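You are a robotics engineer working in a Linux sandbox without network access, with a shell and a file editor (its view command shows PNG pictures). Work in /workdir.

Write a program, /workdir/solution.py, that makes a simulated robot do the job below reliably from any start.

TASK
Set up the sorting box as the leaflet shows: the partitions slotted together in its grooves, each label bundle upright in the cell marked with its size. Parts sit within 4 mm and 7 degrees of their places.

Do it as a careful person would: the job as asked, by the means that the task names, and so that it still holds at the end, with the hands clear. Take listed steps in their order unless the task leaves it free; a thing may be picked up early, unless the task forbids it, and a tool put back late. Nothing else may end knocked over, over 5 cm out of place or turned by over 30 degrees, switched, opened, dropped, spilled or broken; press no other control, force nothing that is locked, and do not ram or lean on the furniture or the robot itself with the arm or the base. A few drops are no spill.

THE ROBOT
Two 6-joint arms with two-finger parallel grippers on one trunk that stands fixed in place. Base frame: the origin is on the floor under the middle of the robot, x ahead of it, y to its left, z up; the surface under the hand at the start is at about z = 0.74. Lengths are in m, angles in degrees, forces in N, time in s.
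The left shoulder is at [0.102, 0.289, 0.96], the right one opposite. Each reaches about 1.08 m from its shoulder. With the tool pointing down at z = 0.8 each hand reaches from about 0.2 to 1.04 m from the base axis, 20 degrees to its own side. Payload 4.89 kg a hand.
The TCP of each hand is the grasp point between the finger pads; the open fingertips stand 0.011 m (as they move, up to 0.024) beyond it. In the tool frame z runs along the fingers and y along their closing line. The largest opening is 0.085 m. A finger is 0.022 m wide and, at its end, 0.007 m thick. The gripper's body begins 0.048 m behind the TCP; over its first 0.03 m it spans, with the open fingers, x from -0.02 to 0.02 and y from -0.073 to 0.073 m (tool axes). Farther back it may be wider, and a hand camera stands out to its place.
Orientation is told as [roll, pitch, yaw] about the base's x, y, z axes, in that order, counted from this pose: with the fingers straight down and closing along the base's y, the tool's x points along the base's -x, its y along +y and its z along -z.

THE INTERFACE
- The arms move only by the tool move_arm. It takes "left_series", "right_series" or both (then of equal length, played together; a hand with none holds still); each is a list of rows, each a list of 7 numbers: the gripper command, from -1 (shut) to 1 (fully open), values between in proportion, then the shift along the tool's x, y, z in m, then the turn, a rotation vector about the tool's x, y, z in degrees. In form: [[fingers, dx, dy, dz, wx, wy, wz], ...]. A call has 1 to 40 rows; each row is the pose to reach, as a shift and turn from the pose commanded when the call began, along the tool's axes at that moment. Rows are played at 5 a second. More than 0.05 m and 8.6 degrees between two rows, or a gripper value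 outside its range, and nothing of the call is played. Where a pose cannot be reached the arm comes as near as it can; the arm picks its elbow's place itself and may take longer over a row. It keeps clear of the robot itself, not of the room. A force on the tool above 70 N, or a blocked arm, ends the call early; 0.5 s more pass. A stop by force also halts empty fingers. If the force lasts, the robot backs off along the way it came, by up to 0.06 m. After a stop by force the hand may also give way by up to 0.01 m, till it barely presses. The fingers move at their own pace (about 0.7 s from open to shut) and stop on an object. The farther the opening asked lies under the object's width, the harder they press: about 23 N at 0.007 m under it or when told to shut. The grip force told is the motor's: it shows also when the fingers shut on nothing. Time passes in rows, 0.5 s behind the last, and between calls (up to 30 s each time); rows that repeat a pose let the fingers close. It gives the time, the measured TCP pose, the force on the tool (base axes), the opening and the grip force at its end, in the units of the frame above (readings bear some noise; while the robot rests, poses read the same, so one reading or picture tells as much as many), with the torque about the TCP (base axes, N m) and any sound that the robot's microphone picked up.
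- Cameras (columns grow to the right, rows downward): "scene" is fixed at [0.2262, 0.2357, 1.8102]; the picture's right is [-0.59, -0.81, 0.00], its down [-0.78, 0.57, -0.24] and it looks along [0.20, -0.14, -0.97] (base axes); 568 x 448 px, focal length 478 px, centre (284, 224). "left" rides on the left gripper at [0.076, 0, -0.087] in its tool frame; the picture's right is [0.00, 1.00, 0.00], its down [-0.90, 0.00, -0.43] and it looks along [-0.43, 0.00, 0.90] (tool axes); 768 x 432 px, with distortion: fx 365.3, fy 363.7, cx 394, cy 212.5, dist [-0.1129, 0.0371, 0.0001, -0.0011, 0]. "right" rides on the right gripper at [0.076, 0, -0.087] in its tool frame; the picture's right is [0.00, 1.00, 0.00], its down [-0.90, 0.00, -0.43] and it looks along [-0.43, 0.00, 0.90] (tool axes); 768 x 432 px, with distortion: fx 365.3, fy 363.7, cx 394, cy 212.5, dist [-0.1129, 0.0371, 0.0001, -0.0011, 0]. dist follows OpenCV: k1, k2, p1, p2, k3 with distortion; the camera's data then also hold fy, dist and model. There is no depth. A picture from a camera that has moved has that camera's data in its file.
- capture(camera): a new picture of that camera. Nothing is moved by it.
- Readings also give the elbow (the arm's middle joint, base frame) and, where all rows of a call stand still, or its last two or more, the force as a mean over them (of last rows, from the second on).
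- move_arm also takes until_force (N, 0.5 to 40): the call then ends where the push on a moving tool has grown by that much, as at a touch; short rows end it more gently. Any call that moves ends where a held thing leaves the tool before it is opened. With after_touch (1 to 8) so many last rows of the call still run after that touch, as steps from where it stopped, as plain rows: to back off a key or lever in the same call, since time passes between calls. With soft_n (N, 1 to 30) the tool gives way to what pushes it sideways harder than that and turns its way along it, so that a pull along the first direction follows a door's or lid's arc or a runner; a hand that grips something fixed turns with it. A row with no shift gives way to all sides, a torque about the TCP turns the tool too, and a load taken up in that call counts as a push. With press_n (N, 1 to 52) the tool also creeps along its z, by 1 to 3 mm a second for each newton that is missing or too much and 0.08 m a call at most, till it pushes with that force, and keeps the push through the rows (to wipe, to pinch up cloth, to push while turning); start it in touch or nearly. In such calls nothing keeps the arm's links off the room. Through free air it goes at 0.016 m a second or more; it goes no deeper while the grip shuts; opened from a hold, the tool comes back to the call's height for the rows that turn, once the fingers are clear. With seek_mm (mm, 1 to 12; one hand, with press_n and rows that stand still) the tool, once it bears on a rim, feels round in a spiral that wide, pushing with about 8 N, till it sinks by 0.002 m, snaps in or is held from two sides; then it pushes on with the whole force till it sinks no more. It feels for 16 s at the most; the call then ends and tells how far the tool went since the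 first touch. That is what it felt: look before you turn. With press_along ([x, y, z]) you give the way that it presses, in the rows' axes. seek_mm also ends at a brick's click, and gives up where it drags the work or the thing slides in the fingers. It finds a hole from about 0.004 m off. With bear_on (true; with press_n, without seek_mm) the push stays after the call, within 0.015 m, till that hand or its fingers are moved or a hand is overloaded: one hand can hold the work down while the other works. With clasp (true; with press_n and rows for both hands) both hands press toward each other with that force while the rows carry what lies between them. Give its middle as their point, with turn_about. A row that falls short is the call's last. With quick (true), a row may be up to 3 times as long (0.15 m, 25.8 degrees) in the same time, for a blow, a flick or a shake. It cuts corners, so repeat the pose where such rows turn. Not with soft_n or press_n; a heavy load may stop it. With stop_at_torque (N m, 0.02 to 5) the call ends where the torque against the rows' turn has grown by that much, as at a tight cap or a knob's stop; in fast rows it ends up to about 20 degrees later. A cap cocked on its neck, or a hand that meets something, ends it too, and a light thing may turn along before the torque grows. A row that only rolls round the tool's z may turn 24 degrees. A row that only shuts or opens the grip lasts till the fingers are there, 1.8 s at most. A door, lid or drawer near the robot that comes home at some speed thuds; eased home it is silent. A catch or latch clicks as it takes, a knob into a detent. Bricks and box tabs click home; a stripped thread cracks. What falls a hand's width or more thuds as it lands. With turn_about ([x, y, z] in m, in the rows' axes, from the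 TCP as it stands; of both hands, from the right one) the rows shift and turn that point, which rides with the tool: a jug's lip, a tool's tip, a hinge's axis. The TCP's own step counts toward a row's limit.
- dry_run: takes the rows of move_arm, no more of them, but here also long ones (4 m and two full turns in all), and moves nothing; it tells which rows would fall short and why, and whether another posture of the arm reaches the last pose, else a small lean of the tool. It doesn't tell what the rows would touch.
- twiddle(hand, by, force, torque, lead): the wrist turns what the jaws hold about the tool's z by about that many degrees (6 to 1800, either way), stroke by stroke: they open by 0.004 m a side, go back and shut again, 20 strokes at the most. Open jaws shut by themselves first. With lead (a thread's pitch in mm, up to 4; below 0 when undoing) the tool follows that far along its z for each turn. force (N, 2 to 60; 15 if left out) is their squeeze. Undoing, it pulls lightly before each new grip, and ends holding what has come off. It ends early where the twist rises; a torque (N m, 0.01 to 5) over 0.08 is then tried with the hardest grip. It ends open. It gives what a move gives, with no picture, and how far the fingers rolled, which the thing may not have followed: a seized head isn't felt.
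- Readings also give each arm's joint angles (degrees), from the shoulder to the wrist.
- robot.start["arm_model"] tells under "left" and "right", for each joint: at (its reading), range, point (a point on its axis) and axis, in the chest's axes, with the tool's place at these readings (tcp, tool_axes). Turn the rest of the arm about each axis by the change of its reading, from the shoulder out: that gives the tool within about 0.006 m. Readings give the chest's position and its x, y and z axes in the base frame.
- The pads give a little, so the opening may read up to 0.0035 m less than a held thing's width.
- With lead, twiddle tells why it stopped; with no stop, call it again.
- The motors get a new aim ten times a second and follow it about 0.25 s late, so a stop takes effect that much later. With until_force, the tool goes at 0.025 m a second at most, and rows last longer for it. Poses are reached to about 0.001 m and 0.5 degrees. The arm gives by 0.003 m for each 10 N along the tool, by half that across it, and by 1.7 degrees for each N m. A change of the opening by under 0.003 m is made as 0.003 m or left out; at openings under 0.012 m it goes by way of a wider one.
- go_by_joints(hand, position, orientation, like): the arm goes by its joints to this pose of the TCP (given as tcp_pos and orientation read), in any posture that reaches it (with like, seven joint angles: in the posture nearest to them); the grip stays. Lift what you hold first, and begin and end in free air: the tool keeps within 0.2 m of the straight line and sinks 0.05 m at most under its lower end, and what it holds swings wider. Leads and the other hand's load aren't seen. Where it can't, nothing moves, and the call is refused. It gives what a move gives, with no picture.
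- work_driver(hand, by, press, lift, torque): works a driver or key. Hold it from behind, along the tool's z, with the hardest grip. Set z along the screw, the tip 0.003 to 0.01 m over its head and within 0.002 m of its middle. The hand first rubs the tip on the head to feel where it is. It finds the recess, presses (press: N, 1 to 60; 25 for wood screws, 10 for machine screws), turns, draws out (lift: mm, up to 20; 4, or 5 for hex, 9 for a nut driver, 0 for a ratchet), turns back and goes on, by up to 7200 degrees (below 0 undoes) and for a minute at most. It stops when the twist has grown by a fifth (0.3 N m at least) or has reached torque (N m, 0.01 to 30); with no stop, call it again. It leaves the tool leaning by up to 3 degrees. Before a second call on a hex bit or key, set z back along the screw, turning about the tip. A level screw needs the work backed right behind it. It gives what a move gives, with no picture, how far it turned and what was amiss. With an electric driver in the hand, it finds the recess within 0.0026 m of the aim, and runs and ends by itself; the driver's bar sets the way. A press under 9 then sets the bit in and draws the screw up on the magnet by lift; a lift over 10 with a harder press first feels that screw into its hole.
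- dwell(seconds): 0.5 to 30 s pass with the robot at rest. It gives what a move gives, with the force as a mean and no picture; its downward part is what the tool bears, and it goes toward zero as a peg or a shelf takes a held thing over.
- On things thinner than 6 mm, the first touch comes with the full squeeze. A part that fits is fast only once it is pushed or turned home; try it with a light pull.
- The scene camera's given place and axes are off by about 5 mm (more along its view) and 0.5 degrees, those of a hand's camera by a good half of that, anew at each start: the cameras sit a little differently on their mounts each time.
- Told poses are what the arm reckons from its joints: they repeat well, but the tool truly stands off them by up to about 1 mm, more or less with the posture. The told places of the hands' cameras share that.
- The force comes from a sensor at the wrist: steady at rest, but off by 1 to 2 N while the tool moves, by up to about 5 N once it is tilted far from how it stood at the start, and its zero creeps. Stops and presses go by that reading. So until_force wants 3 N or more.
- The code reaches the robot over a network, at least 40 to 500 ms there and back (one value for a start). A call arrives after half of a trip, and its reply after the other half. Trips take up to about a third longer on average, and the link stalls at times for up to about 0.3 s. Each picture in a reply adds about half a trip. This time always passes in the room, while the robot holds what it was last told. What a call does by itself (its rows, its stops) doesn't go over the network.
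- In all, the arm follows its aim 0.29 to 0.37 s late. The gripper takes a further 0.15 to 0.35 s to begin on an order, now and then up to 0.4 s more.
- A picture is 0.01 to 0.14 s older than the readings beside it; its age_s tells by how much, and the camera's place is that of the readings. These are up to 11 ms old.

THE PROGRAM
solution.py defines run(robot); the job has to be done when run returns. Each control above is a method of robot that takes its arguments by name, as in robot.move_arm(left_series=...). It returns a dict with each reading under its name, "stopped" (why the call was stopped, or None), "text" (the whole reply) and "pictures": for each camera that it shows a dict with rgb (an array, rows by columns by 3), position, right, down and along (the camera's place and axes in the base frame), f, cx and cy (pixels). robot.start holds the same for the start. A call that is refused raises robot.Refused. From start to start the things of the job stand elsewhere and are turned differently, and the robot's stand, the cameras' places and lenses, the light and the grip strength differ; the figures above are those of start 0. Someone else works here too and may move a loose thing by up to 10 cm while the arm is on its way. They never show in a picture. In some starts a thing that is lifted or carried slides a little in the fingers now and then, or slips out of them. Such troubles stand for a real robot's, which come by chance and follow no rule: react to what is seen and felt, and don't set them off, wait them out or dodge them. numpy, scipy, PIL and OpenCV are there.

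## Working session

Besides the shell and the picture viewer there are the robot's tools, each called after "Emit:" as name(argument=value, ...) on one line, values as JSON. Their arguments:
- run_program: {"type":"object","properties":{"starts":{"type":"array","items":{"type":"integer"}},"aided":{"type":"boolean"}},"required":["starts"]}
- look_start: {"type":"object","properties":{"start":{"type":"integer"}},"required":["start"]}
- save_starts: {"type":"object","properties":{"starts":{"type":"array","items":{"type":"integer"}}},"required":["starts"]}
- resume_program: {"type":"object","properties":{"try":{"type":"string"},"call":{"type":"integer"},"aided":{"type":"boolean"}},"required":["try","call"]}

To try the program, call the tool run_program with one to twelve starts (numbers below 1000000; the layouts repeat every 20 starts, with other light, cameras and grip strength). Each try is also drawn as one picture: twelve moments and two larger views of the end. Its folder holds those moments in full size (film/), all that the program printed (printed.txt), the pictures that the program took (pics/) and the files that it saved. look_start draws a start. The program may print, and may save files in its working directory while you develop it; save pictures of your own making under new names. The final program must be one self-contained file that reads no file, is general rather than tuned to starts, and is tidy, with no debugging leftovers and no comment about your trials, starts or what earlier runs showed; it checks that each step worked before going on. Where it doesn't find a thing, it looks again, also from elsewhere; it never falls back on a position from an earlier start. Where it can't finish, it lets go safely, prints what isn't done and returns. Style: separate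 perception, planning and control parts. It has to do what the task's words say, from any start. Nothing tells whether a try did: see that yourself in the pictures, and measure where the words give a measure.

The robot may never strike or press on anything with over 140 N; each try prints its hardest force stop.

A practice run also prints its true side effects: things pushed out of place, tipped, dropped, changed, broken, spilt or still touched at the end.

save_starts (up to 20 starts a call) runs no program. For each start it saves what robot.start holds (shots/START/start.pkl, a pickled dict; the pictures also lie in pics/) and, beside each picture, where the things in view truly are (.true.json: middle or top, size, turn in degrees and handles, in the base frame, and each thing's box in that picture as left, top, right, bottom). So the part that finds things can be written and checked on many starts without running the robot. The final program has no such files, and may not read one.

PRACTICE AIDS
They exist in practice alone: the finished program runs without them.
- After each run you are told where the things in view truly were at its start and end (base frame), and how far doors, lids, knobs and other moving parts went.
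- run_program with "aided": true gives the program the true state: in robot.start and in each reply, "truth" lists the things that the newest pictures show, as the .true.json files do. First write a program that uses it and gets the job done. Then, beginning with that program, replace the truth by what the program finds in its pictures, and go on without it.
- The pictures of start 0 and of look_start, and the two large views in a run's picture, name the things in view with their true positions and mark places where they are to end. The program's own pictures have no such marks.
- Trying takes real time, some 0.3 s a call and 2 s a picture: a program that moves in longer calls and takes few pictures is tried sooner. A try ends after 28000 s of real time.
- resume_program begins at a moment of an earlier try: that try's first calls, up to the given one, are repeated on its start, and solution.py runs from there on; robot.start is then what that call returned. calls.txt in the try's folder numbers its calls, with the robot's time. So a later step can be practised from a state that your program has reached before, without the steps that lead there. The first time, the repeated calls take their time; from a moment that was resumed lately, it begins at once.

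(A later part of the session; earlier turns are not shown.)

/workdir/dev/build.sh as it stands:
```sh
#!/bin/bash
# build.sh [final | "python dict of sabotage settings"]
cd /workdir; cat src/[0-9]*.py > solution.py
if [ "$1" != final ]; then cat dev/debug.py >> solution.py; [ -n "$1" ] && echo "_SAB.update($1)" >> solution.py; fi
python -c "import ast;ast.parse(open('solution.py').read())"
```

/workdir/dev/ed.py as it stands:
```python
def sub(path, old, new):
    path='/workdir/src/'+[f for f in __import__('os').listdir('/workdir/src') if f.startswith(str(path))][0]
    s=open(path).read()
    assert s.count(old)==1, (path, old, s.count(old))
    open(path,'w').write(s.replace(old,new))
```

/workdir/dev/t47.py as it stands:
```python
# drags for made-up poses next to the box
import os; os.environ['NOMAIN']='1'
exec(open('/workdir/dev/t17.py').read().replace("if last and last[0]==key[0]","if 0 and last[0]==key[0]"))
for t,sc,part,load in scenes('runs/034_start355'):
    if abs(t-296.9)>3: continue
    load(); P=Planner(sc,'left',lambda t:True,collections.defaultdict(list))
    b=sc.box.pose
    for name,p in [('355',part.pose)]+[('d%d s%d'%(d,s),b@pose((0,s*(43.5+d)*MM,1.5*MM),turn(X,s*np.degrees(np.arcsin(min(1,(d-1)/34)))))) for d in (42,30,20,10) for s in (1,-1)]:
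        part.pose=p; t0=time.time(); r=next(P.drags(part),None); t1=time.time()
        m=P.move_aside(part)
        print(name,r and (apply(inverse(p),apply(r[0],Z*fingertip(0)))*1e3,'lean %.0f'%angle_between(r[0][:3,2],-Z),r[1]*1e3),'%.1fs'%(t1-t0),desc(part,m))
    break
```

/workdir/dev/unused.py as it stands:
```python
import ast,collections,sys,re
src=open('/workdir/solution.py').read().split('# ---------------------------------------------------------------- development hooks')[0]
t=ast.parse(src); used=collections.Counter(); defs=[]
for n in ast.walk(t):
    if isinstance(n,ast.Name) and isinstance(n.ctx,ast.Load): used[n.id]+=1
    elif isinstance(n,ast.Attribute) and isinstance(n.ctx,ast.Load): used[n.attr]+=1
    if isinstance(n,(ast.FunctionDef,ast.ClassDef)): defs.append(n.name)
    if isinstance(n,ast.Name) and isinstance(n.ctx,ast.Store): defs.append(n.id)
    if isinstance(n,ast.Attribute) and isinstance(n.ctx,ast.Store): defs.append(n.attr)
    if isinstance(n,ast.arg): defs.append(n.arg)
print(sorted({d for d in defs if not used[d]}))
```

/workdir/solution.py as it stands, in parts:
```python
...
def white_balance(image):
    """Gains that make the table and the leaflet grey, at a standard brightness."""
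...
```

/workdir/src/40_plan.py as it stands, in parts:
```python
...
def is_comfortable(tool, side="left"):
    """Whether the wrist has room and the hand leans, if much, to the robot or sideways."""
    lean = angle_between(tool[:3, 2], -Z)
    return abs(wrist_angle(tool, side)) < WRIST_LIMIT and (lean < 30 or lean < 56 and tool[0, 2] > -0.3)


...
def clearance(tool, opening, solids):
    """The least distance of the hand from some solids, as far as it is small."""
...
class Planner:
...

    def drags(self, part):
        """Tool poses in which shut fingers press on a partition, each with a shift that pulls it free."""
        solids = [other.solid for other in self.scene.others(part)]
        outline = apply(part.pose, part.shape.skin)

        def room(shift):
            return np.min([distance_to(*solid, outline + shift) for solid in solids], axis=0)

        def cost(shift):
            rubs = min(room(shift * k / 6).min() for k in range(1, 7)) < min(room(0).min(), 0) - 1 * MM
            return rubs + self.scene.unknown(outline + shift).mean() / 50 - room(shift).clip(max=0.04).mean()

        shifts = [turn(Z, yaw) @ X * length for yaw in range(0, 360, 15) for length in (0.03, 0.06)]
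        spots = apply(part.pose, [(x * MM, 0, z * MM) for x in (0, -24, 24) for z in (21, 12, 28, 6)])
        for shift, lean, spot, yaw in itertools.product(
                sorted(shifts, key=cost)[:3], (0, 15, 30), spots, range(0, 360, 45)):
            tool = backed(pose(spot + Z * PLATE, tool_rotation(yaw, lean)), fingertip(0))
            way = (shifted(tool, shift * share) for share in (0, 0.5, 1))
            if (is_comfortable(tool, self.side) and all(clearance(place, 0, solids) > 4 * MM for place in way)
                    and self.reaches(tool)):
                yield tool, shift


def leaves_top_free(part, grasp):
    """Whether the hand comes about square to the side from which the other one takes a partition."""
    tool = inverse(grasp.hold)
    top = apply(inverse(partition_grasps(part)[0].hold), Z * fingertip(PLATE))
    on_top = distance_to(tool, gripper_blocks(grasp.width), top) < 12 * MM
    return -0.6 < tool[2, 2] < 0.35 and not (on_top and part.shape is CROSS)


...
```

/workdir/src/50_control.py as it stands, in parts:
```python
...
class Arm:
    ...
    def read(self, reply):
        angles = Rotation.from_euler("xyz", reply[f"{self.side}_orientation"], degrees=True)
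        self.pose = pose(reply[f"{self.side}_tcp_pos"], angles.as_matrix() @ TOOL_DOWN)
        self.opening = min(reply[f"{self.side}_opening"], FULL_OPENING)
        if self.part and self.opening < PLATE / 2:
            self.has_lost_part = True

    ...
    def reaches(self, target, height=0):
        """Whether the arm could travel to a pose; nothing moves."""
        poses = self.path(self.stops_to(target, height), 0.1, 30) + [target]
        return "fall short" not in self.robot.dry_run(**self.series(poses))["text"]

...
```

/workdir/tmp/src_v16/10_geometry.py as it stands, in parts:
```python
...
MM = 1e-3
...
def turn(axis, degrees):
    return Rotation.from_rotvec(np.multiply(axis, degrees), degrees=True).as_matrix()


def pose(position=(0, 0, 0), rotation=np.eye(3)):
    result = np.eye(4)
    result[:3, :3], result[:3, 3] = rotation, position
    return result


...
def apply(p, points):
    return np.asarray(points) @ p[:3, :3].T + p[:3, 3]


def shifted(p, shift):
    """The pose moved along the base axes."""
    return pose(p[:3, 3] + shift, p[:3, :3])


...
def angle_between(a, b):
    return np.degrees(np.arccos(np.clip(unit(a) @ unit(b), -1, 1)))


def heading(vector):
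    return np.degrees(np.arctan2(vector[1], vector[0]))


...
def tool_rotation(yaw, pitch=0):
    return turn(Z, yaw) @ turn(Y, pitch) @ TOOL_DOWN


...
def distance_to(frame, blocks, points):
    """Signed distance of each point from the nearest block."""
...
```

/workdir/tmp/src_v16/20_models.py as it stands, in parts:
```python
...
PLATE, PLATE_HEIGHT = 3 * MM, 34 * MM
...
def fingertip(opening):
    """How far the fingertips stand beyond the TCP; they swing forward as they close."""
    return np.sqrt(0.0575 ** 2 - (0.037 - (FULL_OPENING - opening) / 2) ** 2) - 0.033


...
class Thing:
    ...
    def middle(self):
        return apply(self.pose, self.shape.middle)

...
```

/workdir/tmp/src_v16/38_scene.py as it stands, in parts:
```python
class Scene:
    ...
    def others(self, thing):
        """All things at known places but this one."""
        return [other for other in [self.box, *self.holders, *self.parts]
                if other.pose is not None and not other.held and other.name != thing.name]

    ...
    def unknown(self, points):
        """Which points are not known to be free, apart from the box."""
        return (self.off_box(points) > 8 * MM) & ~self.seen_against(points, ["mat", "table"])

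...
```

```bash
cd /workdir && python - <<'EOF'
s=open('src/40_plan.py').read()
a=s.index('    def drags(self, part):'); b=s.index('\n\ndef leaves_top_free')
s=s[:a]+'''    def ways_out(self, part):
        """Shifts along the mat that slide a partition to where the fingers have room, the best first."""
        scene, outline = self.scene, apply(part.pose, part.shape.skin)
        solids = [other.solid for other in scene.others(part)]
        taking = pose((*part.middle[:2], scene.level + fingertip(0)), tool_rotation(heading(part.pose[:, 0])))

        def cost(shift):
            way = outline + np.linspace(0, 1, 7)[:, None, None] * shift
            room = np.min([distance_to(*solid, way) for solid in solids], axis=(0, 2))
            rubbing = max(0, min(room[0], 0) - room.min())
            return 20 * rubbing + scene.unknown(way[-1]).mean() / 30 - clearance(
                shifted(taking, shift), PLATE_HEIGHT + 0.02, solids)

        return sorted((turn(Z, yaw) @ X * way for yaw in range(0, 360, 15) for way in (0.03, 0.06)), key=cost)

    def drags(self, part):
        """Tool poses in which the shut fingertips bear on a partition, each with a way to pull it."""
        solids = [other.solid for other in self.scene.others(part)]
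        normal = part.pose[:3, 1] * np.sign(part.pose[2, 1])
        spots = apply(part.pose, [(x * MM, 0, z * MM) for x in (0, -24, 24) for z in (21, 12)])
        for shift, lean, spot, yaw in itertools.product(
                self.ways_out(part)[:5], (0, 15, 30), spots + normal * PLATE / 2, range(0, 360, 45)):
            rotation = tool_rotation(yaw, lean)
            edge = np.clip(-5 * normal @ rotation, -1, 1) * (11 * MM, 7 * MM, fingertip(0))
            tool = pose(spot - rotation @ edge, rotation)
            way = (shifted(tool, shift * share) for share in (0, 0.5, 1))
            if (is_comfortable(tool, self.side) and angle_between(tool[:3, 2], -normal) < 50
                    and all(clearance(place, 0, solids) > 4 * MM for place in way) and self.reaches(tool)):
                yield tool, shift
'''+s[b:]
open('src/40_plan.py','w').write(s)
EOF
sed -i 's/(apply(inverse(p),apply(r\[0\],Z\*fingertip(0)))\*1e3,/(apply(inverse(p),apply(r[0],Z*fingertip(0)))*1e3,"low %.1f"%((lowest_point(r[0],0)-sc.level)*1e3),"touch %.1f"%(clearance(r[0],0,[part.solid])*1e3),/; s/m=P.move_aside(part)/m=None/' dev/t47.py; OMP_NUM_THREADS=1 python dev/t47.py; awk 'length>110{print FILENAME": "FNR}' src/*.py
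```

```text
355 (array([ 0.08,  5.41, 10.68]), 'low 10.9', 'touch -0.1', 'lean 0', array([ 0., 30.,  0.])) 1.2s None
d42 s1 (array([-23.97,   1.5 ,  12.15]), 'low 3.2', 'touch -0.0', 'lean 0', array([ -0., -30.,   0.])) 2.3s None
d42 s-1 (array([ 0.03, -1.5 , 11.85]), 'low 2.8', 'touch -0.0', 'lean 0', array([-15.53,  57.96,   0.  ])) 0.9s None
d30 s1 (array([ 0.02,  7.22, 11.6 ]), 'low 13.9', 'touch -0.0', 'lean 0', array([ -0., -30.,   0.])) 0.9s None
d30 s-1 (array([ 0.03, -7.27, 11.63]), 'low 13.6', 'touch -0.0', 'lean 0', array([-30.  ,  51.96,   0.  ])) 0.9s None
d20 s1 (array([ 0.  ,  8.7 , 12.68]), 'low 14.2', 'touch -0.0', 'lean 15', array([ 0., 30.,  0.])) 0.9s None
d20 s-1 (array([ 26.55, -10.27,  11.7 ]), 'low 13.9', 'touch 0.0', 'lean 15', array([-30.  , -51.96,   0.  ])) 1.0s None
d10 s1 None 0.9s None
d10 s-1 (array([-23.96,  -9.25,  13.2 ]), 'low 11.0', 'touch -0.0', 'lean 30', array([-15.  ,  25.98,   0.  ])) 1.0s None
```

```bash
cd /workdir && python - <<'EOF'
exec(open('/workdir/dev/ed.py').read())
sub(40,'''        return sorted((turn(Z, yaw) @ X * way for yaw in range(0, 360, 15) for way in (0.03, 0.06)), key=cost)
''','''        return sorted((turn(Z, yaw) @ X * far for yaw in range(0, 360, 15) for far in (0.03, 0.06)), key=cost)
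''')
EOF
dev/build.sh "dict(beside=[42,30,42,24],stop=1,seed=1)" && python dev/unused.py; cp -r src tmp/src_v17
```

```text
['_', '__init__', 'run']
```

Emit:
run_program(starts=[367,368,369,370])

```text
start 367: the program ran to its end; ended at 652 s after 272 calls; force stops 0; side effects: none; picture: runs/035_start367/film.png
truly, at the start (base frame, m): long partition middle [0.555, 0.218, 0.766], turned -90.0 degrees; cross partition middle [0.48, 0.218, 0.77], turned -90.0 degrees; cross partition middle [0.405, 0.218, 0.77], turned -90.0 degrees; label bundle middle [0.345, -0.043, 0.773], turned -91.0 degrees; label bundle middle [0.572, -0.096, 0.773], turned 111.0 degrees; label bundle middle [0.4, -0.075, 0.773], turned 53.0 degrees; label bundle middle [0.353, 0.179, 0.773], turned -60.0 degrees; label bundle middle [0.366, 0.095, 0.773], turned -133.0 degrees; label bundle middle [0.556, 0.063, 0.773], turned 101.0 degrees; folded teal t-shirt middle [0.485, 0.436, 0.77], turned -89.0 degrees; folded teal t-shirt middle [0.491, 0.442, 0.75], turned -91.0 degrees; sorting box leaflet middle [0.76, 0.036, 0.873], turned -98.0 degrees; sorting box middle [0.48, 0.055, 0.772], turned -90.0 degrees; sorting board middle [0.475, 0.06, 0.749], turned -90.0 degrees; red t-shirt middle [0.635, -0.327, 0.767], its own corners (two of the hem, then the upper outer ends) [[0.725, -0.308, 0.746], [0.654, -0.249, 0.759], [0.58, -0.24, 0.755], [0.671, -0.429, 0.745]], the middle of its top edge [0.528, -0.295, 0.758], 24% lying open; shirt tray middle [0.52, -0.335, 0.76], turned -90.0 degrees
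truly, at the end (base frame, m): long partition middle [0.48, 0.053, 0.778], turned 90.0 degrees; cross partition middle [0.48, 0.218, 0.77], turned -90.0 degrees; cross partition middle [0.405, 0.218, 0.77], turned -90.0 degrees; label bundle middle [0.411, -0.144, 0.773], turned 180.0 degrees; label bundle middle [0.572, -0.096, 0.773], turned 111.0 degrees; label bundle middle [0.367, 0.275, 0.773], turned -180.0 degrees; label bundle middle [0.577, -0.009, 0.773], turned -180.0 degrees; label bundle middle [0.484, -0.114, 0.773], turned 180.0 degrees; label bundle middle [0.556, 0.063, 0.773], turned 101.0 degrees
SABOTAGE beside 42 [ -8.  -85.5   0.5] [-10.  -0.   0.]
Trying again: SABOTAGE beside.
Giving up: test ends.
Not in place: left cross partition, right cross partition, bundle S, bundle M, bundle L, bundle XL, bundle XXL, bundle XXXL
calls 272 pics 58 cpu 98

start 368: the program ran to its end; ended at 642 s after 250 calls; force stops 0; side effects: none; picture: runs/035_start368/film.png
truly, at the start (base frame, m): long partition middle [0.505, 0.118, 0.766], turned -90.0 degrees; cross partition middle [0.43, 0.118, 0.77], turned -90.0 degrees; cross partition middle [0.355, 0.118, 0.77], turned -90.0 degrees; label bundle middle [0.42, -0.2, 0.773], turned 107.0 degrees; label bundle middle [0.558, -0.194, 0.773], turned -83.0 degrees; label bundle middle [0.327, -0.118, 0.773], turned 151.0 degrees; label bundle middle [0.489, -0.258, 0.773], turned 121.0 degrees; label bundle middle [0.321, -0.031, 0.773], turned -156.0 degrees; label bundle middle [0.266, -0.268, 0.769], turned 172.0 degrees; red t-shirt middle [0.586, -0.427, 0.767], its own corners (two of the hem, then the upper outer ends) [[0.675, -0.408, 0.746], [0.604, -0.349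, 0.759], [0.53, -0.34, 0.755], [0.621, -0.529, 0.745]], the middle of its top edge [0.478, -0.395, 0.758], 24% lying open; sorting box leaflet middle [0.716, -0.07, 0.873], turned -83.0 degrees; sorting box middle [0.43, -0.045, 0.772], turned -90.0 degrees; sorting board middle [0.425, -0.04, 0.749], turned -90.0 degrees; folded teal t-shirt middle [0.435, 0.336, 0.77], turned -89.0 degrees; shirt tray middle [0.47, -0.435, 0.76], turned -90.0 degrees; folded teal t-shirt middle [0.441, 0.342, 0.75], turned -91.0 degrees
truly, at the end (base frame, m): long partition middle [0.43, -0.047, 0.778], turned -90.0 degrees; cross partition middle [0.43, 0.118, 0.77], turned -90.0 degrees; cross partition middle [0.355, 0.118, 0.77], turned -90.0 degrees; label bundle middle [0.421, -0.186, 0.773], turned -180.0 degrees; label bundle middle [0.346, -0.216, 0.773], turned 90.0 degrees; label bundle middle [0.327, -0.118, 0.773], turned 151.0 degrees; label bundle middle [0.489, -0.258, 0.773], turned 121.0 degrees; label bundle middle [0.321, -0.031, 0.773], turned -156.0 degrees; label bundle middle [0.266, -0.268, 0.769], turned 172.0 degrees
SABOTAGE beside 42 [ 8.  85.5  0.5] [10.  0. -0.]
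Trying again: SABOTAGE beside.
Trying again: the fingers have missed the bundle S.
Giving up: test ends.
Not in place: left cross partition, right cross partition, bundle S, bundle M, bundle L, bundle XL, bundle XXL, bundle XXXL
calls 250 pics 60 cpu 98

start 369: the program ran to its end; ended at 696 s after 247 calls; force stops 0; side effects: none; picture: runs/035_start369/film.png
truly, at the start (base frame, m): long partition middle [0.505, 0.168, 0.766], turned -90.0 degrees; cross partition middle [0.43, 0.168, 0.77], turned -90.0 degrees; cross partition middle [0.355, 0.168, 0.77], turned -90.0 degrees; label bundle middle [0.336, -0.164, 0.773], turned -10.0 degrees; label bundle middle [0.269, -0.036, 0.769], turned 14.0 degrees; label bundle middle [0.51, -0.018, 0.773], turned 95.0 degrees; label bundle middle [0.276, -0.1, 0.771], turned 144.0 degrees; label bundle middle [0.551, 0.056, 0.773], turned 95.0 degrees; label bundle middle [0.414, -0.186, 0.773], turned 148.0 degrees; sorting box middle [0.43, 0.005, 0.772], turned -90.0 degrees; red t-shirt middle [0.585, -0.378, 0.767], its own corners (two of the hem, then the upper outer ends) [[0.674, -0.358, 0.746], [0.604, -0.299, 0.759], [0.53, -0.29, 0.755], [0.62, -0.479, 0.745]], the middle of its top edge [0.478, -0.345, 0.758], 24% lying open; sorting board middle [0.425, 0.01, 0.749], turned -90.0 degrees; sorting box leaflet middle [0.708, 0.063, 0.873], turned -95.0 degrees; shirt tray middle [0.47, -0.385, 0.76], turned -90.0 degrees; yellow t-shirt middle [0.36, -0.377, 0.766], its own corners (two of the hem, then the upper outer ends) [[0.416, -0.332, 0.76], [0.413, -0.364, 0.745], [0.357, -0.349, 0.745], [0.414, -0.481, 0.745]], the middle of its top edge [0.326, -0.393, 0.748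], 23% lying open; folded teal t-shirt middle [0.435, 0.386, 0.77], turned -89.0 degrees
truly, at the end (base frame, m): long partition middle [0.435, 0.006, 0.778], turned 91.0 degrees; cross partition middle [0.43, 0.168, 0.77], turned -90.0 degrees; cross partition middle [0.355, 0.168, 0.77], turned -90.0 degrees; label bundle middle [0.378, -0.12, 0.773], turned -180.0 degrees; label bundle middle [0.499, -0.134, 0.773], turned 180.0 degrees; label bundle middle [0.51, -0.018, 0.773], turned 95.0 degrees; label bundle middle [0.501, -0.193, 0.773], turned 180.0 degrees; label bundle middle [0.551, 0.056, 0.773], turned 95.0 degrees; label bundle middle [0.414, -0.186, 0.773], turned 148.0 degrees
SABOTAGE beside 24 [  0.  -67.5   0.5] [-10.   0.   0.]
Trying again: SABOTAGE beside.
Giving up: test ends.
Not in place: left cross partition, right cross partition, bundle S, bundle M, bundle L, bundle XL, bundle XXL, bundle XXXL
calls 247 pics 54 cpu 91

start 370: the program ran to its end; ended at 555 s after 217 calls; force stops 0; side effects: none; picture: runs/035_start370/film.png
truly, at the start (base frame, m): long partition middle [0.505, 0.118, 0.766], turned -90.0 degrees; cross partition middle [0.43, 0.118, 0.77], turned -90.0 degrees; cross partition middle [0.355, 0.118, 0.77], turned -90.0 degrees; label bundle middle [0.532, -0.195, 0.773], turned -148.0 degrees; label bundle middle [0.386, -0.25, 0.773], turned -97.0 degrees; label bundle middle [0.305, -0.227, 0.773], turned 127.0 degrees; label bundle middle [0.276, -0.137, 0.771], turned -142.0 degrees; label bundle middle [0.411, -0.174, 0.773], turned 176.0 degrees; label bundle middle [0.512, -0.076, 0.773], turned -171.0 degrees; red t-shirt middle [0.585, -0.428, 0.767], its own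 corners (two of the hem, then the upper outer ends) [[0.674, -0.408, 0.746], [0.604, -0.349, 0.759], [0.53, -0.34, 0.755], [0.62, -0.529, 0.745]], the middle of its top edge [0.478, -0.395, 0.758], 24% lying open; folded teal t-shirt middle [0.435, 0.336, 0.77], turned -89.0 degrees; shirt tray middle [0.47, -0.435, 0.76], turned -90.0 degrees; folded teal t-shirt middle [0.441, 0.341, 0.75], turned -91.0 degrees; label feeder middle [0.576, -0.685, 0.777], turned -90.0 degrees; sorting box middle [0.43, -0.045, 0.772], turned -90.0 degrees; sorting board middle [0.425, -0.04, 0.749], turned -90.0 degrees
truly, at the end (base frame, m): long partition middle [0.43, -0.046, 0.778], turned 90.0 degrees; cross partition middle [0.43, 0.118, 0.77], turned -90.0 degrees; cross partition middle [0.355, 0.118, 0.77], turned -90.0 degrees; label bundle middle [0.532, -0.195, 0.773], turned -148.0 degrees; label bundle middle [0.386, -0.25, 0.773], turned -97.0 degrees; label bundle middle [0.305, -0.227, 0.773], turned 127.0 degrees; label bundle middle [0.466, -0.247, 0.773], turned -180.0 degrees; label bundle middle [0.525, 0.008, 0.773], turned 180.0 degrees; label bundle middle [0.512, -0.076, 0.773], turned -171.0 degrees
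SABOTAGE beside 42 [  0.  -85.5   0.5] [-10.   0.  -0.]
Trying again: SABOTAGE beside.
Giving up: test ends.
Not in place: left cross partition, right cross partition, bundle S, bundle M, bundle L, bundle XL, bundle XXL, bundle XXXL
calls 217 pics 50 cpu 81
```

```bash
cd /workdir; for s in 367 368 369 370; do echo == $s; grep -E "> (drag|pick|hand)|track long|search_fallen" runs/035_start$s/log.txt | sed -E 's/ +/ /g' | cut -c1-120 | uniq | tail -n +3;  grep -A9 "> drag" runs/035_start$s/log.txt | grep "#" | sed -E 's/ +/ /g' | cut -c1-170; done
```

```text
== 367
 147.8 search_fallen long partition q1.07 [398.9 65.6 748.3] [-67. 67. -70.5] dbg3
 198.4 track long partition True seated False [ -9.6 -82. -8.8] [-90.1 0.1 0.2] dbg5
 220.0 > pick left bundle XXL
 256.3 track long partition True seated False [ -9.3 -81.8 -9.1] [-90. -0. 0.1] dbg7
 277.7 > pick left bundle XL
 319.1 track long partition True seated False [ -9.5 -81.9 -9. ] [-89.5 -0. 0.1] dbg9
 341.0 > pick left bundle S
 382.2 track long partition True seated False [ -9.4 -82. -8.8] [-89.2 0. 0.2] dbg11
 404.5 > pick left bundle L
 441.8 track long partition True seated False [ -9.5 -82.1 -9. ] [-90. -0. 0.1] dbg13
 448.5 > drag long partition
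 501.8 search_fallen long partition q1.06 [355.6 64.7 748.5] [67.7 67.9 70.4] dbg14
 519.0 track long partition True seated False [ -8.8 -124.7 -9. ] [-90.1 -0.1 -0.1] dbg15
 527.0 > pick right long partition
 556.6 > hand_over
 636.1 track long partition True seated True [-1.7 0.6 0.8] [ 0.5 -0. 0. ] dbg19
 460.1 #197 l rows 21 at [409.6 66.5 887.4] off [ 0.9 0.8 -0.3] [ 0.1 -0. -0.1] op 0.0 F [ 0.1 0.2 -0.1] j7 30 
 461.6 #198 l rows 4 at [409.9 66.7 846.1] off [ 0.6 1. -0.5] [ 0.1 -0. -0.1] op 0.0 F [-0.1 0.5 0.5] j7 30 
 466.6 #199 l rows 21 feel at [410.1 66.1 805.6] off [ 0.4 0.3 -0.9] [ 0.1 -0. -0.1] op 0.0 F [ 0.3 -0.4 0.3] j7 30 
 470.6 #200 l rows 21 feel at [410.2 66.4 775.9] off [ 0.3 0.7 -10.3] [ 0.1 -0. -0.1] op 0.0 F [ 0.5 0.2 -0.4] j7 30 stopped in row 17 (left hand): the force on the tool 
 474.7 #201 l rows 17 at [350.3 66.7 775.6] off [-0.1 0.3 0.3] [ 0. -0.1 0.1] op 0.0 F [0.3 0.3 6.1] j7 34 
 476.9 #202 l rows 7 at [350.3 66.1 794.4] off [ 0. -0.6 1.2] [-0. 0.1 -0.1] op 0.0 F [ 0.7 -0.1 -0.6] j7 34 
 479.2 #203 l rows 7 at [350.3 66.1 885.7] off [ 0. -0.5 1.4] [-0. 0.1 -0.1] op 0.0 F [ 0.2 -0.2 -0.3] j7 34 
 485.4 #205 l rows 21 at [355.6 65.7 886. ] off [-0.1 0.1 1.1] [0.1 0. 0.2] op 84.8 F [ 0.1 -0.3 -0.2] j7 -122 
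== 368
 153.4 search_fallen long partition q1.07 [513.8 -53.3 750.9] [-68.6 -68.4 69.7] dbg3
 206.9 track long partition True seated False [ -7.9 -83. -9.8] [-88.4 -0.1 -0.2] dbg5
 231.3 > pick left bundle M
 275.5 track long partition True seated False [ -7.9 -83. -9.4] [-89.1 -0.2 -0.3] dbg7
 301.3 > pick left bundle S
 362.9 track long partition True seated False [ -7.9 -82.8 -9.9] [-88.1 0.1 -0.1] dbg10
 388.4 > pick left bundle S
 427.1 track long partition True seated False [ -7.8 -82.9 -9.7] [-88.6 0.1 -0.1] dbg12
 436.5 > drag long partition
 493.4 search_fallen long partition q1.09 [546.3 -54.9 750.8] [-68.9 -68.5 69.5] dbg13
 513.3 track long partition True seated False [ -9.1 -115.3 -9.6] [-89.8 0.1 -0.2] dbg14
 521.4 > pick right long partition
 550.1 > hand_over
 626.4 track long partition True seated True [-0.6 0.1 -0. ] [0. 0. 0.1] dbg18
 447.2 #180 l rows 21 at [473.4 53.3 928.3] off [-1.8 -0.5 -0.6] [ 0.1 -0.1 -0.2] op 0.0 F [0.1 0.1 0.4] j7 35 
 449.4 #181 l rows 7 at [505.9 -53.1 848.3] off [-2.7 -0.1 -1. ] [-0. -0.2 -0.2] op 0.0 F [0. 0. 0.1] j7 35 
 450.9 #182 l rows 3 at [502.5 -52.6 847.2] off [0.7 0.4 0.1] [-0. -0.2 -0.2] op 0.0 F [0.5 0.4 0.3] j7 35 
 456.1 #183 l rows 21 feel at [502.5 -52.7 805.1] off [0.6 0.3 0.2] [-0. -0.2 -0.2] op 0.0 F [ 0.3 -0.1 0.4] j7 35 
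 460.1 #184 l rows 21 feel at [502.4 -53. 776.2] off [ 0.8 0. -8.9] [-0.1 -0.2 -0.2] op 0.0 F [0.1 0.7 0.8] j7 35 stopped in row 17 (left hand): the force on the tool cha
 464.6 #185 l rows 18 at [562.8 -52.6 773.2] off [-0.4 0.4 3. ] [ 0.1 -0. 0. ] op 0.0 F [ 0. -0.2 3.3] j7 32 
 466.9 #186 l rows 7 at [562.5 -52.7 791.6] off [ 0.3 -0.1 1.6] [0. 0. 0.] op 0.0 F [-0.5 0.1 -0.7] j7 32 
 469.1 #187 l rows 7 at [562.9 -52.6 887.9] off [-0.1 0. 1. ] [0. 0. 0.] op 0.0 F [ 0.4 0. -0.2] j7 32 
== 369
 168.6 search_fallen long partition q1.07 [352.9 9.8 750.7] [69.4 67.7 68.7] dbg3
 230.2 track long partition True seated False [ 4.5 80.6 -9.5] [90.3 -1.4 -1.8] dbg5
 257.3 > pick left bundle M
 309.9 track long partition True seated False [ 4.4 80.6 -9.5] [90.1 -1.6 -1.4] dbg7
 336.5 > pick left bundle XL
 382.8 track long partition True seated False [ 4.5 80.5 -9.4] [89.9 -1.6 -1.5] dbg9
 411.3 > pick left bundle S
 462.6 track long partition True seated False [ 4.4 80.6 -9.4] [89.9 -1.6 -1.5] dbg11
 470.9 > drag long partition
 530.9 search_fallen long partition q1.09 [304.8 8.1 750.8] [-68.1 69.1 -70.3] dbg12
 549.8 track long partition True seated False [ 3.8 128.9 -9.8] [90.6 -1.1 -1.5] dbg13
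 559.8 > pick right long partition
 588.6 > hand_over
 678.2 track long partition True seated True [-0.2 0. 0.3] [ 0.5 -0.1 -0.1] dbg17
 482.8 #174 l rows 21 at [359.4 45.9 902.6] off [0.2 0.4 0.3] [-0.2 -0.2 0. ] op 0.0 F [-0.1 0. 0.6] j7 38 
 485.0 #175 l rows 5 at [365.9 10. 846.8] off [-1. 0.4 0.3] [-0.1 -0.1 0.2] op 0.0 F [ 0.3 -0.7 0.2] j7 38 
 490.3 #176 l rows 21 feel at [366. 9.8 804.9] off [-1. 0.2 0.2] [-0.1 -0.1 0.2] op 0.0 F [ 0.1 -0.5 0.1] j7 38 
 494.7 #177 l rows 21 feel at [366.1 9.4 775.4] off [-1.2 -0.2 -8.3] [-0.1 -0.2 0.2] op 0.0 F [ 0.4 -0.4 1.4] j7 38 stopped in row 17 (left hand): the force on the tool c
 499.2 #178 l rows 17 at [306. 9.7 775.1] off [0.1 0.3 0.3] [-0.1 -0. -0. ] op 0.0 F [ 1.8 -0.2 4.2] j7 43 
 501.8 #179 l rows 7 at [305.2 9.8 793.6] off [0.8 0.1 1.5] [0.1 0. 0. ] op 0.0 F [-0.4 -0.4 -0.6] j7 43 
 504.2 #180 l rows 7 at [305.9 10.6 887.3] off [-0. 0.9 1.4] [0.1 0.1 0. ] op 0.0 F [-0.2 -0.4 -0.6] j7 43 
 511.0 #182 l rows 21 at [310. 10.3 888.6] off [ 0.3 -0.7 0.1] [ 0.1 -0.4 -0.3] op 85.0 F [ 0. -0.1 0.1] j7 -114 
== 370
 154.4 search_fallen long partition q1.06 [348.2 -48.7 751.5] [-68.4 68. -69.9] dbg3
 206.4 track long partition True seated False [ 2. -82.6 -9.8] [-89.7 -0.3 -0.1] dbg5
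 231.8 > pick left bundle XXL
 269.9 track long partition True seated False [ 1.8 -82.6 -9.6] [-89.7 -0.1 -0. ] dbg7
 293.1 > pick left bundle XL
 337.6 track long partition True seated False [ 2. -82.5 -9.2] [-89.8 0.1 0.2] dbg9
 345.3 > drag long partition
 401.3 search_fallen long partition q1.09 [305.7 -49.9 751.5] [68.2 69.1 70.2] dbg10
 418.4 track long partition True seated False [ 3.4 -124.8 -9.7] [-90.1 -0.7 0.3] dbg11
 426.0 > pick right long partition
 454.9 > hand_over
 536.4 track long partition True seated True [-0.5 -0.3 0.2] [-0.2 -0. -0. ] dbg15
 356.4 #142 l rows 21 at [351.6 26.8 917.3] off [-1.4 1.5 -0.5] [-0.2 0. 0.2] op 0.0 F [-0.4 0.7 -0.3] j7 43 
 359.3 #143 l rows 6 at [360.9 -48.4 848.6] off [-1. 0.3 -0.3] [ 0.2 0.1 -0.2] op 0.0 F [ 0.1 1. -0.6] j7 44 
 364.3 #144 l rows 21 feel at [360.5 -48.3 807.1] off [-0.5 0.4 0.2] [ 0.2 0.1 -0.2] op 0.0 F [-0.9 0.7 0.3] j7 44 
 368.6 #145 l rows 21 feel at [360.4 -48.5 776.6] off [-0.5 0.2 -8.3] [ 0.2 -0. -0.2] op 0.0 F [-0.1 1.1 0.5] j7 44 stopped in row 18 (left hand): the force on the tool c
 372.9 #146 l rows 17 at [300.3 -48.4 776.2] off [0.1 0.1 0.4] [0. 0. 0.] op 0.0 F [0.2 1.6 5.6] j7 48 
 375.1 #147 l rows 7 at [300.1 -47.8 794.2] off [0.2 0.6 2. ] [-0. 0.1 -0. ] op 0.0 F [ 0.2 0.4 -0.9] j7 48 
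 377.4 #148 l rows 7 at [300.4 -48.5 888.3] off [-0.1 -0.2 1.5] [-0.3 -0.1 0.5] op 0.0 F [-0.3 0.7 -1. ] j7 48 
 383.7 #150 l rows 21 at [305.3 -48.5 888.9] off [ 0.1 -0.1 0.9] [-0. 0.3 0.2] op 85.0 F [-0.3 0.8 0.1] j7 -107 
```

Emit:
save_starts(starts=[400,401,402,403,404,405,406,407,408,409,410,411,412,413,414,415,416,417,418,419])

```text
shots/400: start.pkl, pics/000_scene.true.json, pics/000_right.true.json, pics/000_left.true.json
shots/401: start.pkl, pics/000_scene.true.json, pics/000_right.true.json, pics/000_left.true.json
shots/402: start.pkl, pics/000_scene.true.json, pics/000_right.true.json, pics/000_left.true.json
shots/403: start.pkl, pics/000_scene.true.json, pics/000_right.true.json, pics/000_left.true.json
shots/404: start.pkl, pics/000_scene.true.json, pics/000_right.true.json, pics/000_left.true.json
shots/405: start.pkl, pics/000_scene.true.json, pics/000_right.true.json, pics/000_left.true.json
shots/406: start.pkl, pics/000_scene.true.json, pics/000_right.true.json, pics/000_left.true.json
shots/407: start.pkl, pics/000_scene.true.json, pics/000_right.true.json, pics/000_left.true.json
shots/408: start.pkl, pics/000_scene.true.json, pics/000_right.true.json, pics/000_left.true.json
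shots/409: start.pkl, pics/000_scene.true.json, pics/000_right.true.json, pics/000_left.true.json
shots/410: start.pkl, pics/000_scene.true.json, pics/000_right.true.json, pics/000_left.true.json
shots/411: start.pkl, pics/000_scene.true.json, pics/000_right.true.json, pics/000_left.true.json
shots/412: start.pkl, pics/000_scene.true.json, pics/000_right.true.json, pics/000_left.true.json
shots/413: start.pkl, pics/000_scene.true.json, pics/000_right.true.json, pics/000_left.true.json
shots/414: start.pkl, pics/000_scene.true.json, pics/000_right.true.json, pics/000_left.true.json
shots/415: start.pkl, pics/000_scene.true.json, pics/000_right.true.json, pics/000_left.true.json
shots/416: start.pkl, pics/000_scene.true.json, pics/000_right.true.json, pics/000_left.true.json
shots/417: start.pkl, pics/000_scene.true.json, pics/000_right.true.json, pics/000_left.true.json
shots/418: start.pkl, pics/000_scene.true.json, pics/000_right.true.json, pics/000_left.true.json
shots/419: start.pkl, pics/000_scene.true.json, pics/000_right.true.json, pics/000_left.true.json
```

```bash
cd /workdir; ls shots/400 shots/400/pics
```

```text
shots/400:
pics
start.pkl

shots/400/pics:
000_left.json
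000_left.png
000_left.true.json
000_right.json
000_right.png
000_right.true.json
000_scene.json
000_scene.png
000_scene.true.json
```

```bash
cd /workdir && cat > dev/t48.py <<'EOF'
exec(open('/workdir/dev/common.py').read())
for s in list(range(400,420)):
    row=[]
    for side in ('left','right'):
        im=cv2.imread('shots/%d/pics/000_%s.png'%(s,side))[:,:,::-1].astype(np.float32); b=cv2.GaussianBlur(im,(0,0),0.8)
        noise=np.median(np.abs(im-b)); sharp=np.percentile(np.abs(cv2.Laplacian(cv2.GaussianBlur(im,(0,0),0.6).mean(2),cv2.CV_32F)),99.5)
        row.append('%s clip %.2f p90 %3.0f noise %.1f sharp %2.0f'%(white_balance(b),(im.max(2)>=250).mean(),np.percentile(im.mean(2),90),noise,sharp))
    print(s,' | '.join(row))
EOF
OMP_NUM_THREADS=1 python dev/t48.py; dev/build.sh; tail -3 solution.py | cut -c1-100
```

```text
400 [0.88 0.92 1.06] clip 0.01 p90 196 noise 1.0 sharp 74 | [0.91 0.95 1.09] clip 0.00 p90 207 noise 1.0 sharp 67
401 [0.99 1.01 1.08] clip 0.00 p90 187 noise 0.8 sharp 61 | [1.   1.04 1.15] clip 0.00 p90 178 noise 0.9 sharp 56
402 [0.95 0.97 1.08] clip 0.00 p90 180 noise 0.6 sharp 34 | [1.01 1.03 1.15] clip 0.00 p90 167 noise 0.6 sharp 39
403 [0.95 1.   1.08] clip 0.00 p90 180 noise 0.9 sharp 30 | [0.92 0.96 1.04] clip 0.00 p90 202 noise 0.8 sharp 55
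404 [1.04 1.09 1.2 ] clip 0.00 p90 149 noise 0.5 sharp 21 | [0.99 1.02 1.11] clip 0.00 p90 190 noise 0.6 sharp 42
405 [1.08 1.08 1.13] clip 0.00 p90 148 noise 0.6 sharp 25 | [0.99 1.01 1.12] clip 0.00 p90 163 noise 1.5 sharp 63
406 [1.11 1.07 1.11] clip 0.00 p90 148 noise 0.5 sharp 24 | [0.92 0.98 1.08] clip 0.07 p90 215 noise 1.3 sharp 47
407 [0.98 0.97 0.98] clip 0.00 p90 185 noise 0.8 sharp 76 | [0.99 0.95 0.96] clip 0.00 p90 200 noise 1.1 sharp 56
408 [0.92 0.94 1.  ] clip 0.00 p90 195 noise 1.0 sharp 41 | [0.97 1.01 1.11] clip 0.00 p90 176 noise 1.0 sharp 69
409 [1.05 1.02 1.03] clip 0.00 p90 184 noise 0.6 sharp 51 | [1.01 1.01 1.11] clip 0.00 p90 179 noise 0.7 sharp 60
410 [0.85 0.87 0.97] clip 0.10 p90 233 noise 0.9 sharp 76 | [0.9  0.91 1.02] clip 0.13 p90 248 noise 0.7 sharp 66
411 [0.85 0.91 1.  ] clip 0.00 p90 211 noise 1.2 sharp 49 | [0.9  0.95 1.04] clip 0.11 p90 226 noise 0.6 sharp 46
412 [0.85 0.9  0.97] clip 0.08 p90 227 noise 1.2 sharp 51 | [0.99 1.08 1.2 ] clip 0.00 p90 159 noise 0.7 sharp 24
413 [0.85 0.88 0.94] clip 0.14 p90 247 noise 1.1 sharp 99 | [1.02 1.   1.03] clip 0.00 p90 198 noise 1.0 sharp 31
414 [0.87 0.87 0.96] clip 0.04 p90 217 noise 1.3 sharp 47 | [0.87 0.9  1.01] clip 0.04 p90 223 noise 0.7 sharp 52
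415 [0.94 1.01 1.16] clip 0.00 p90 167 noise 1.1 sharp 41 | [0.94 0.98 1.12] clip 0.00 p90 181 noise 0.7 sharp 71
416 [0.91 0.91 0.98] clip 0.05 p90 211 noise 1.5 sharp 87 | [0.98 0.95 1.  ] clip 0.00 p90 204 noise 0.8 sharp 64
417 [1.   1.07 1.25] clip 0.00 p90 153 noise 1.2 sharp 52 | [0.9  1.02 1.17] clip 0.00 p90 183 noise 0.7 sharp 47
418 [0.96 0.99 1.04] clip 0.00 p90 181 noise 0.9 sharp 26 | [0.94 0.96 1.01] clip 0.07 p90 221 noise 0.9 sharp 44
419 [0.94 0.92 0.97] clip 0.00 p90 197 noise 0.9 sharp 63 | [0.97 0.99 1.1 ] clip 0.00 p90 169 noise 0.7 sharp 56
    except Exception: print(_tb.format_exc()[-1500:])
    _pickle.dump(robot.caps, open("caps.pkl", "wb")); _pickle.dump(_CALLS, open("fits.pkl", "wb")); 
    print("calls", robot.n, "pics", len(robot.caps), "cpu %.0f" % (_time.process_time() - t0))
```

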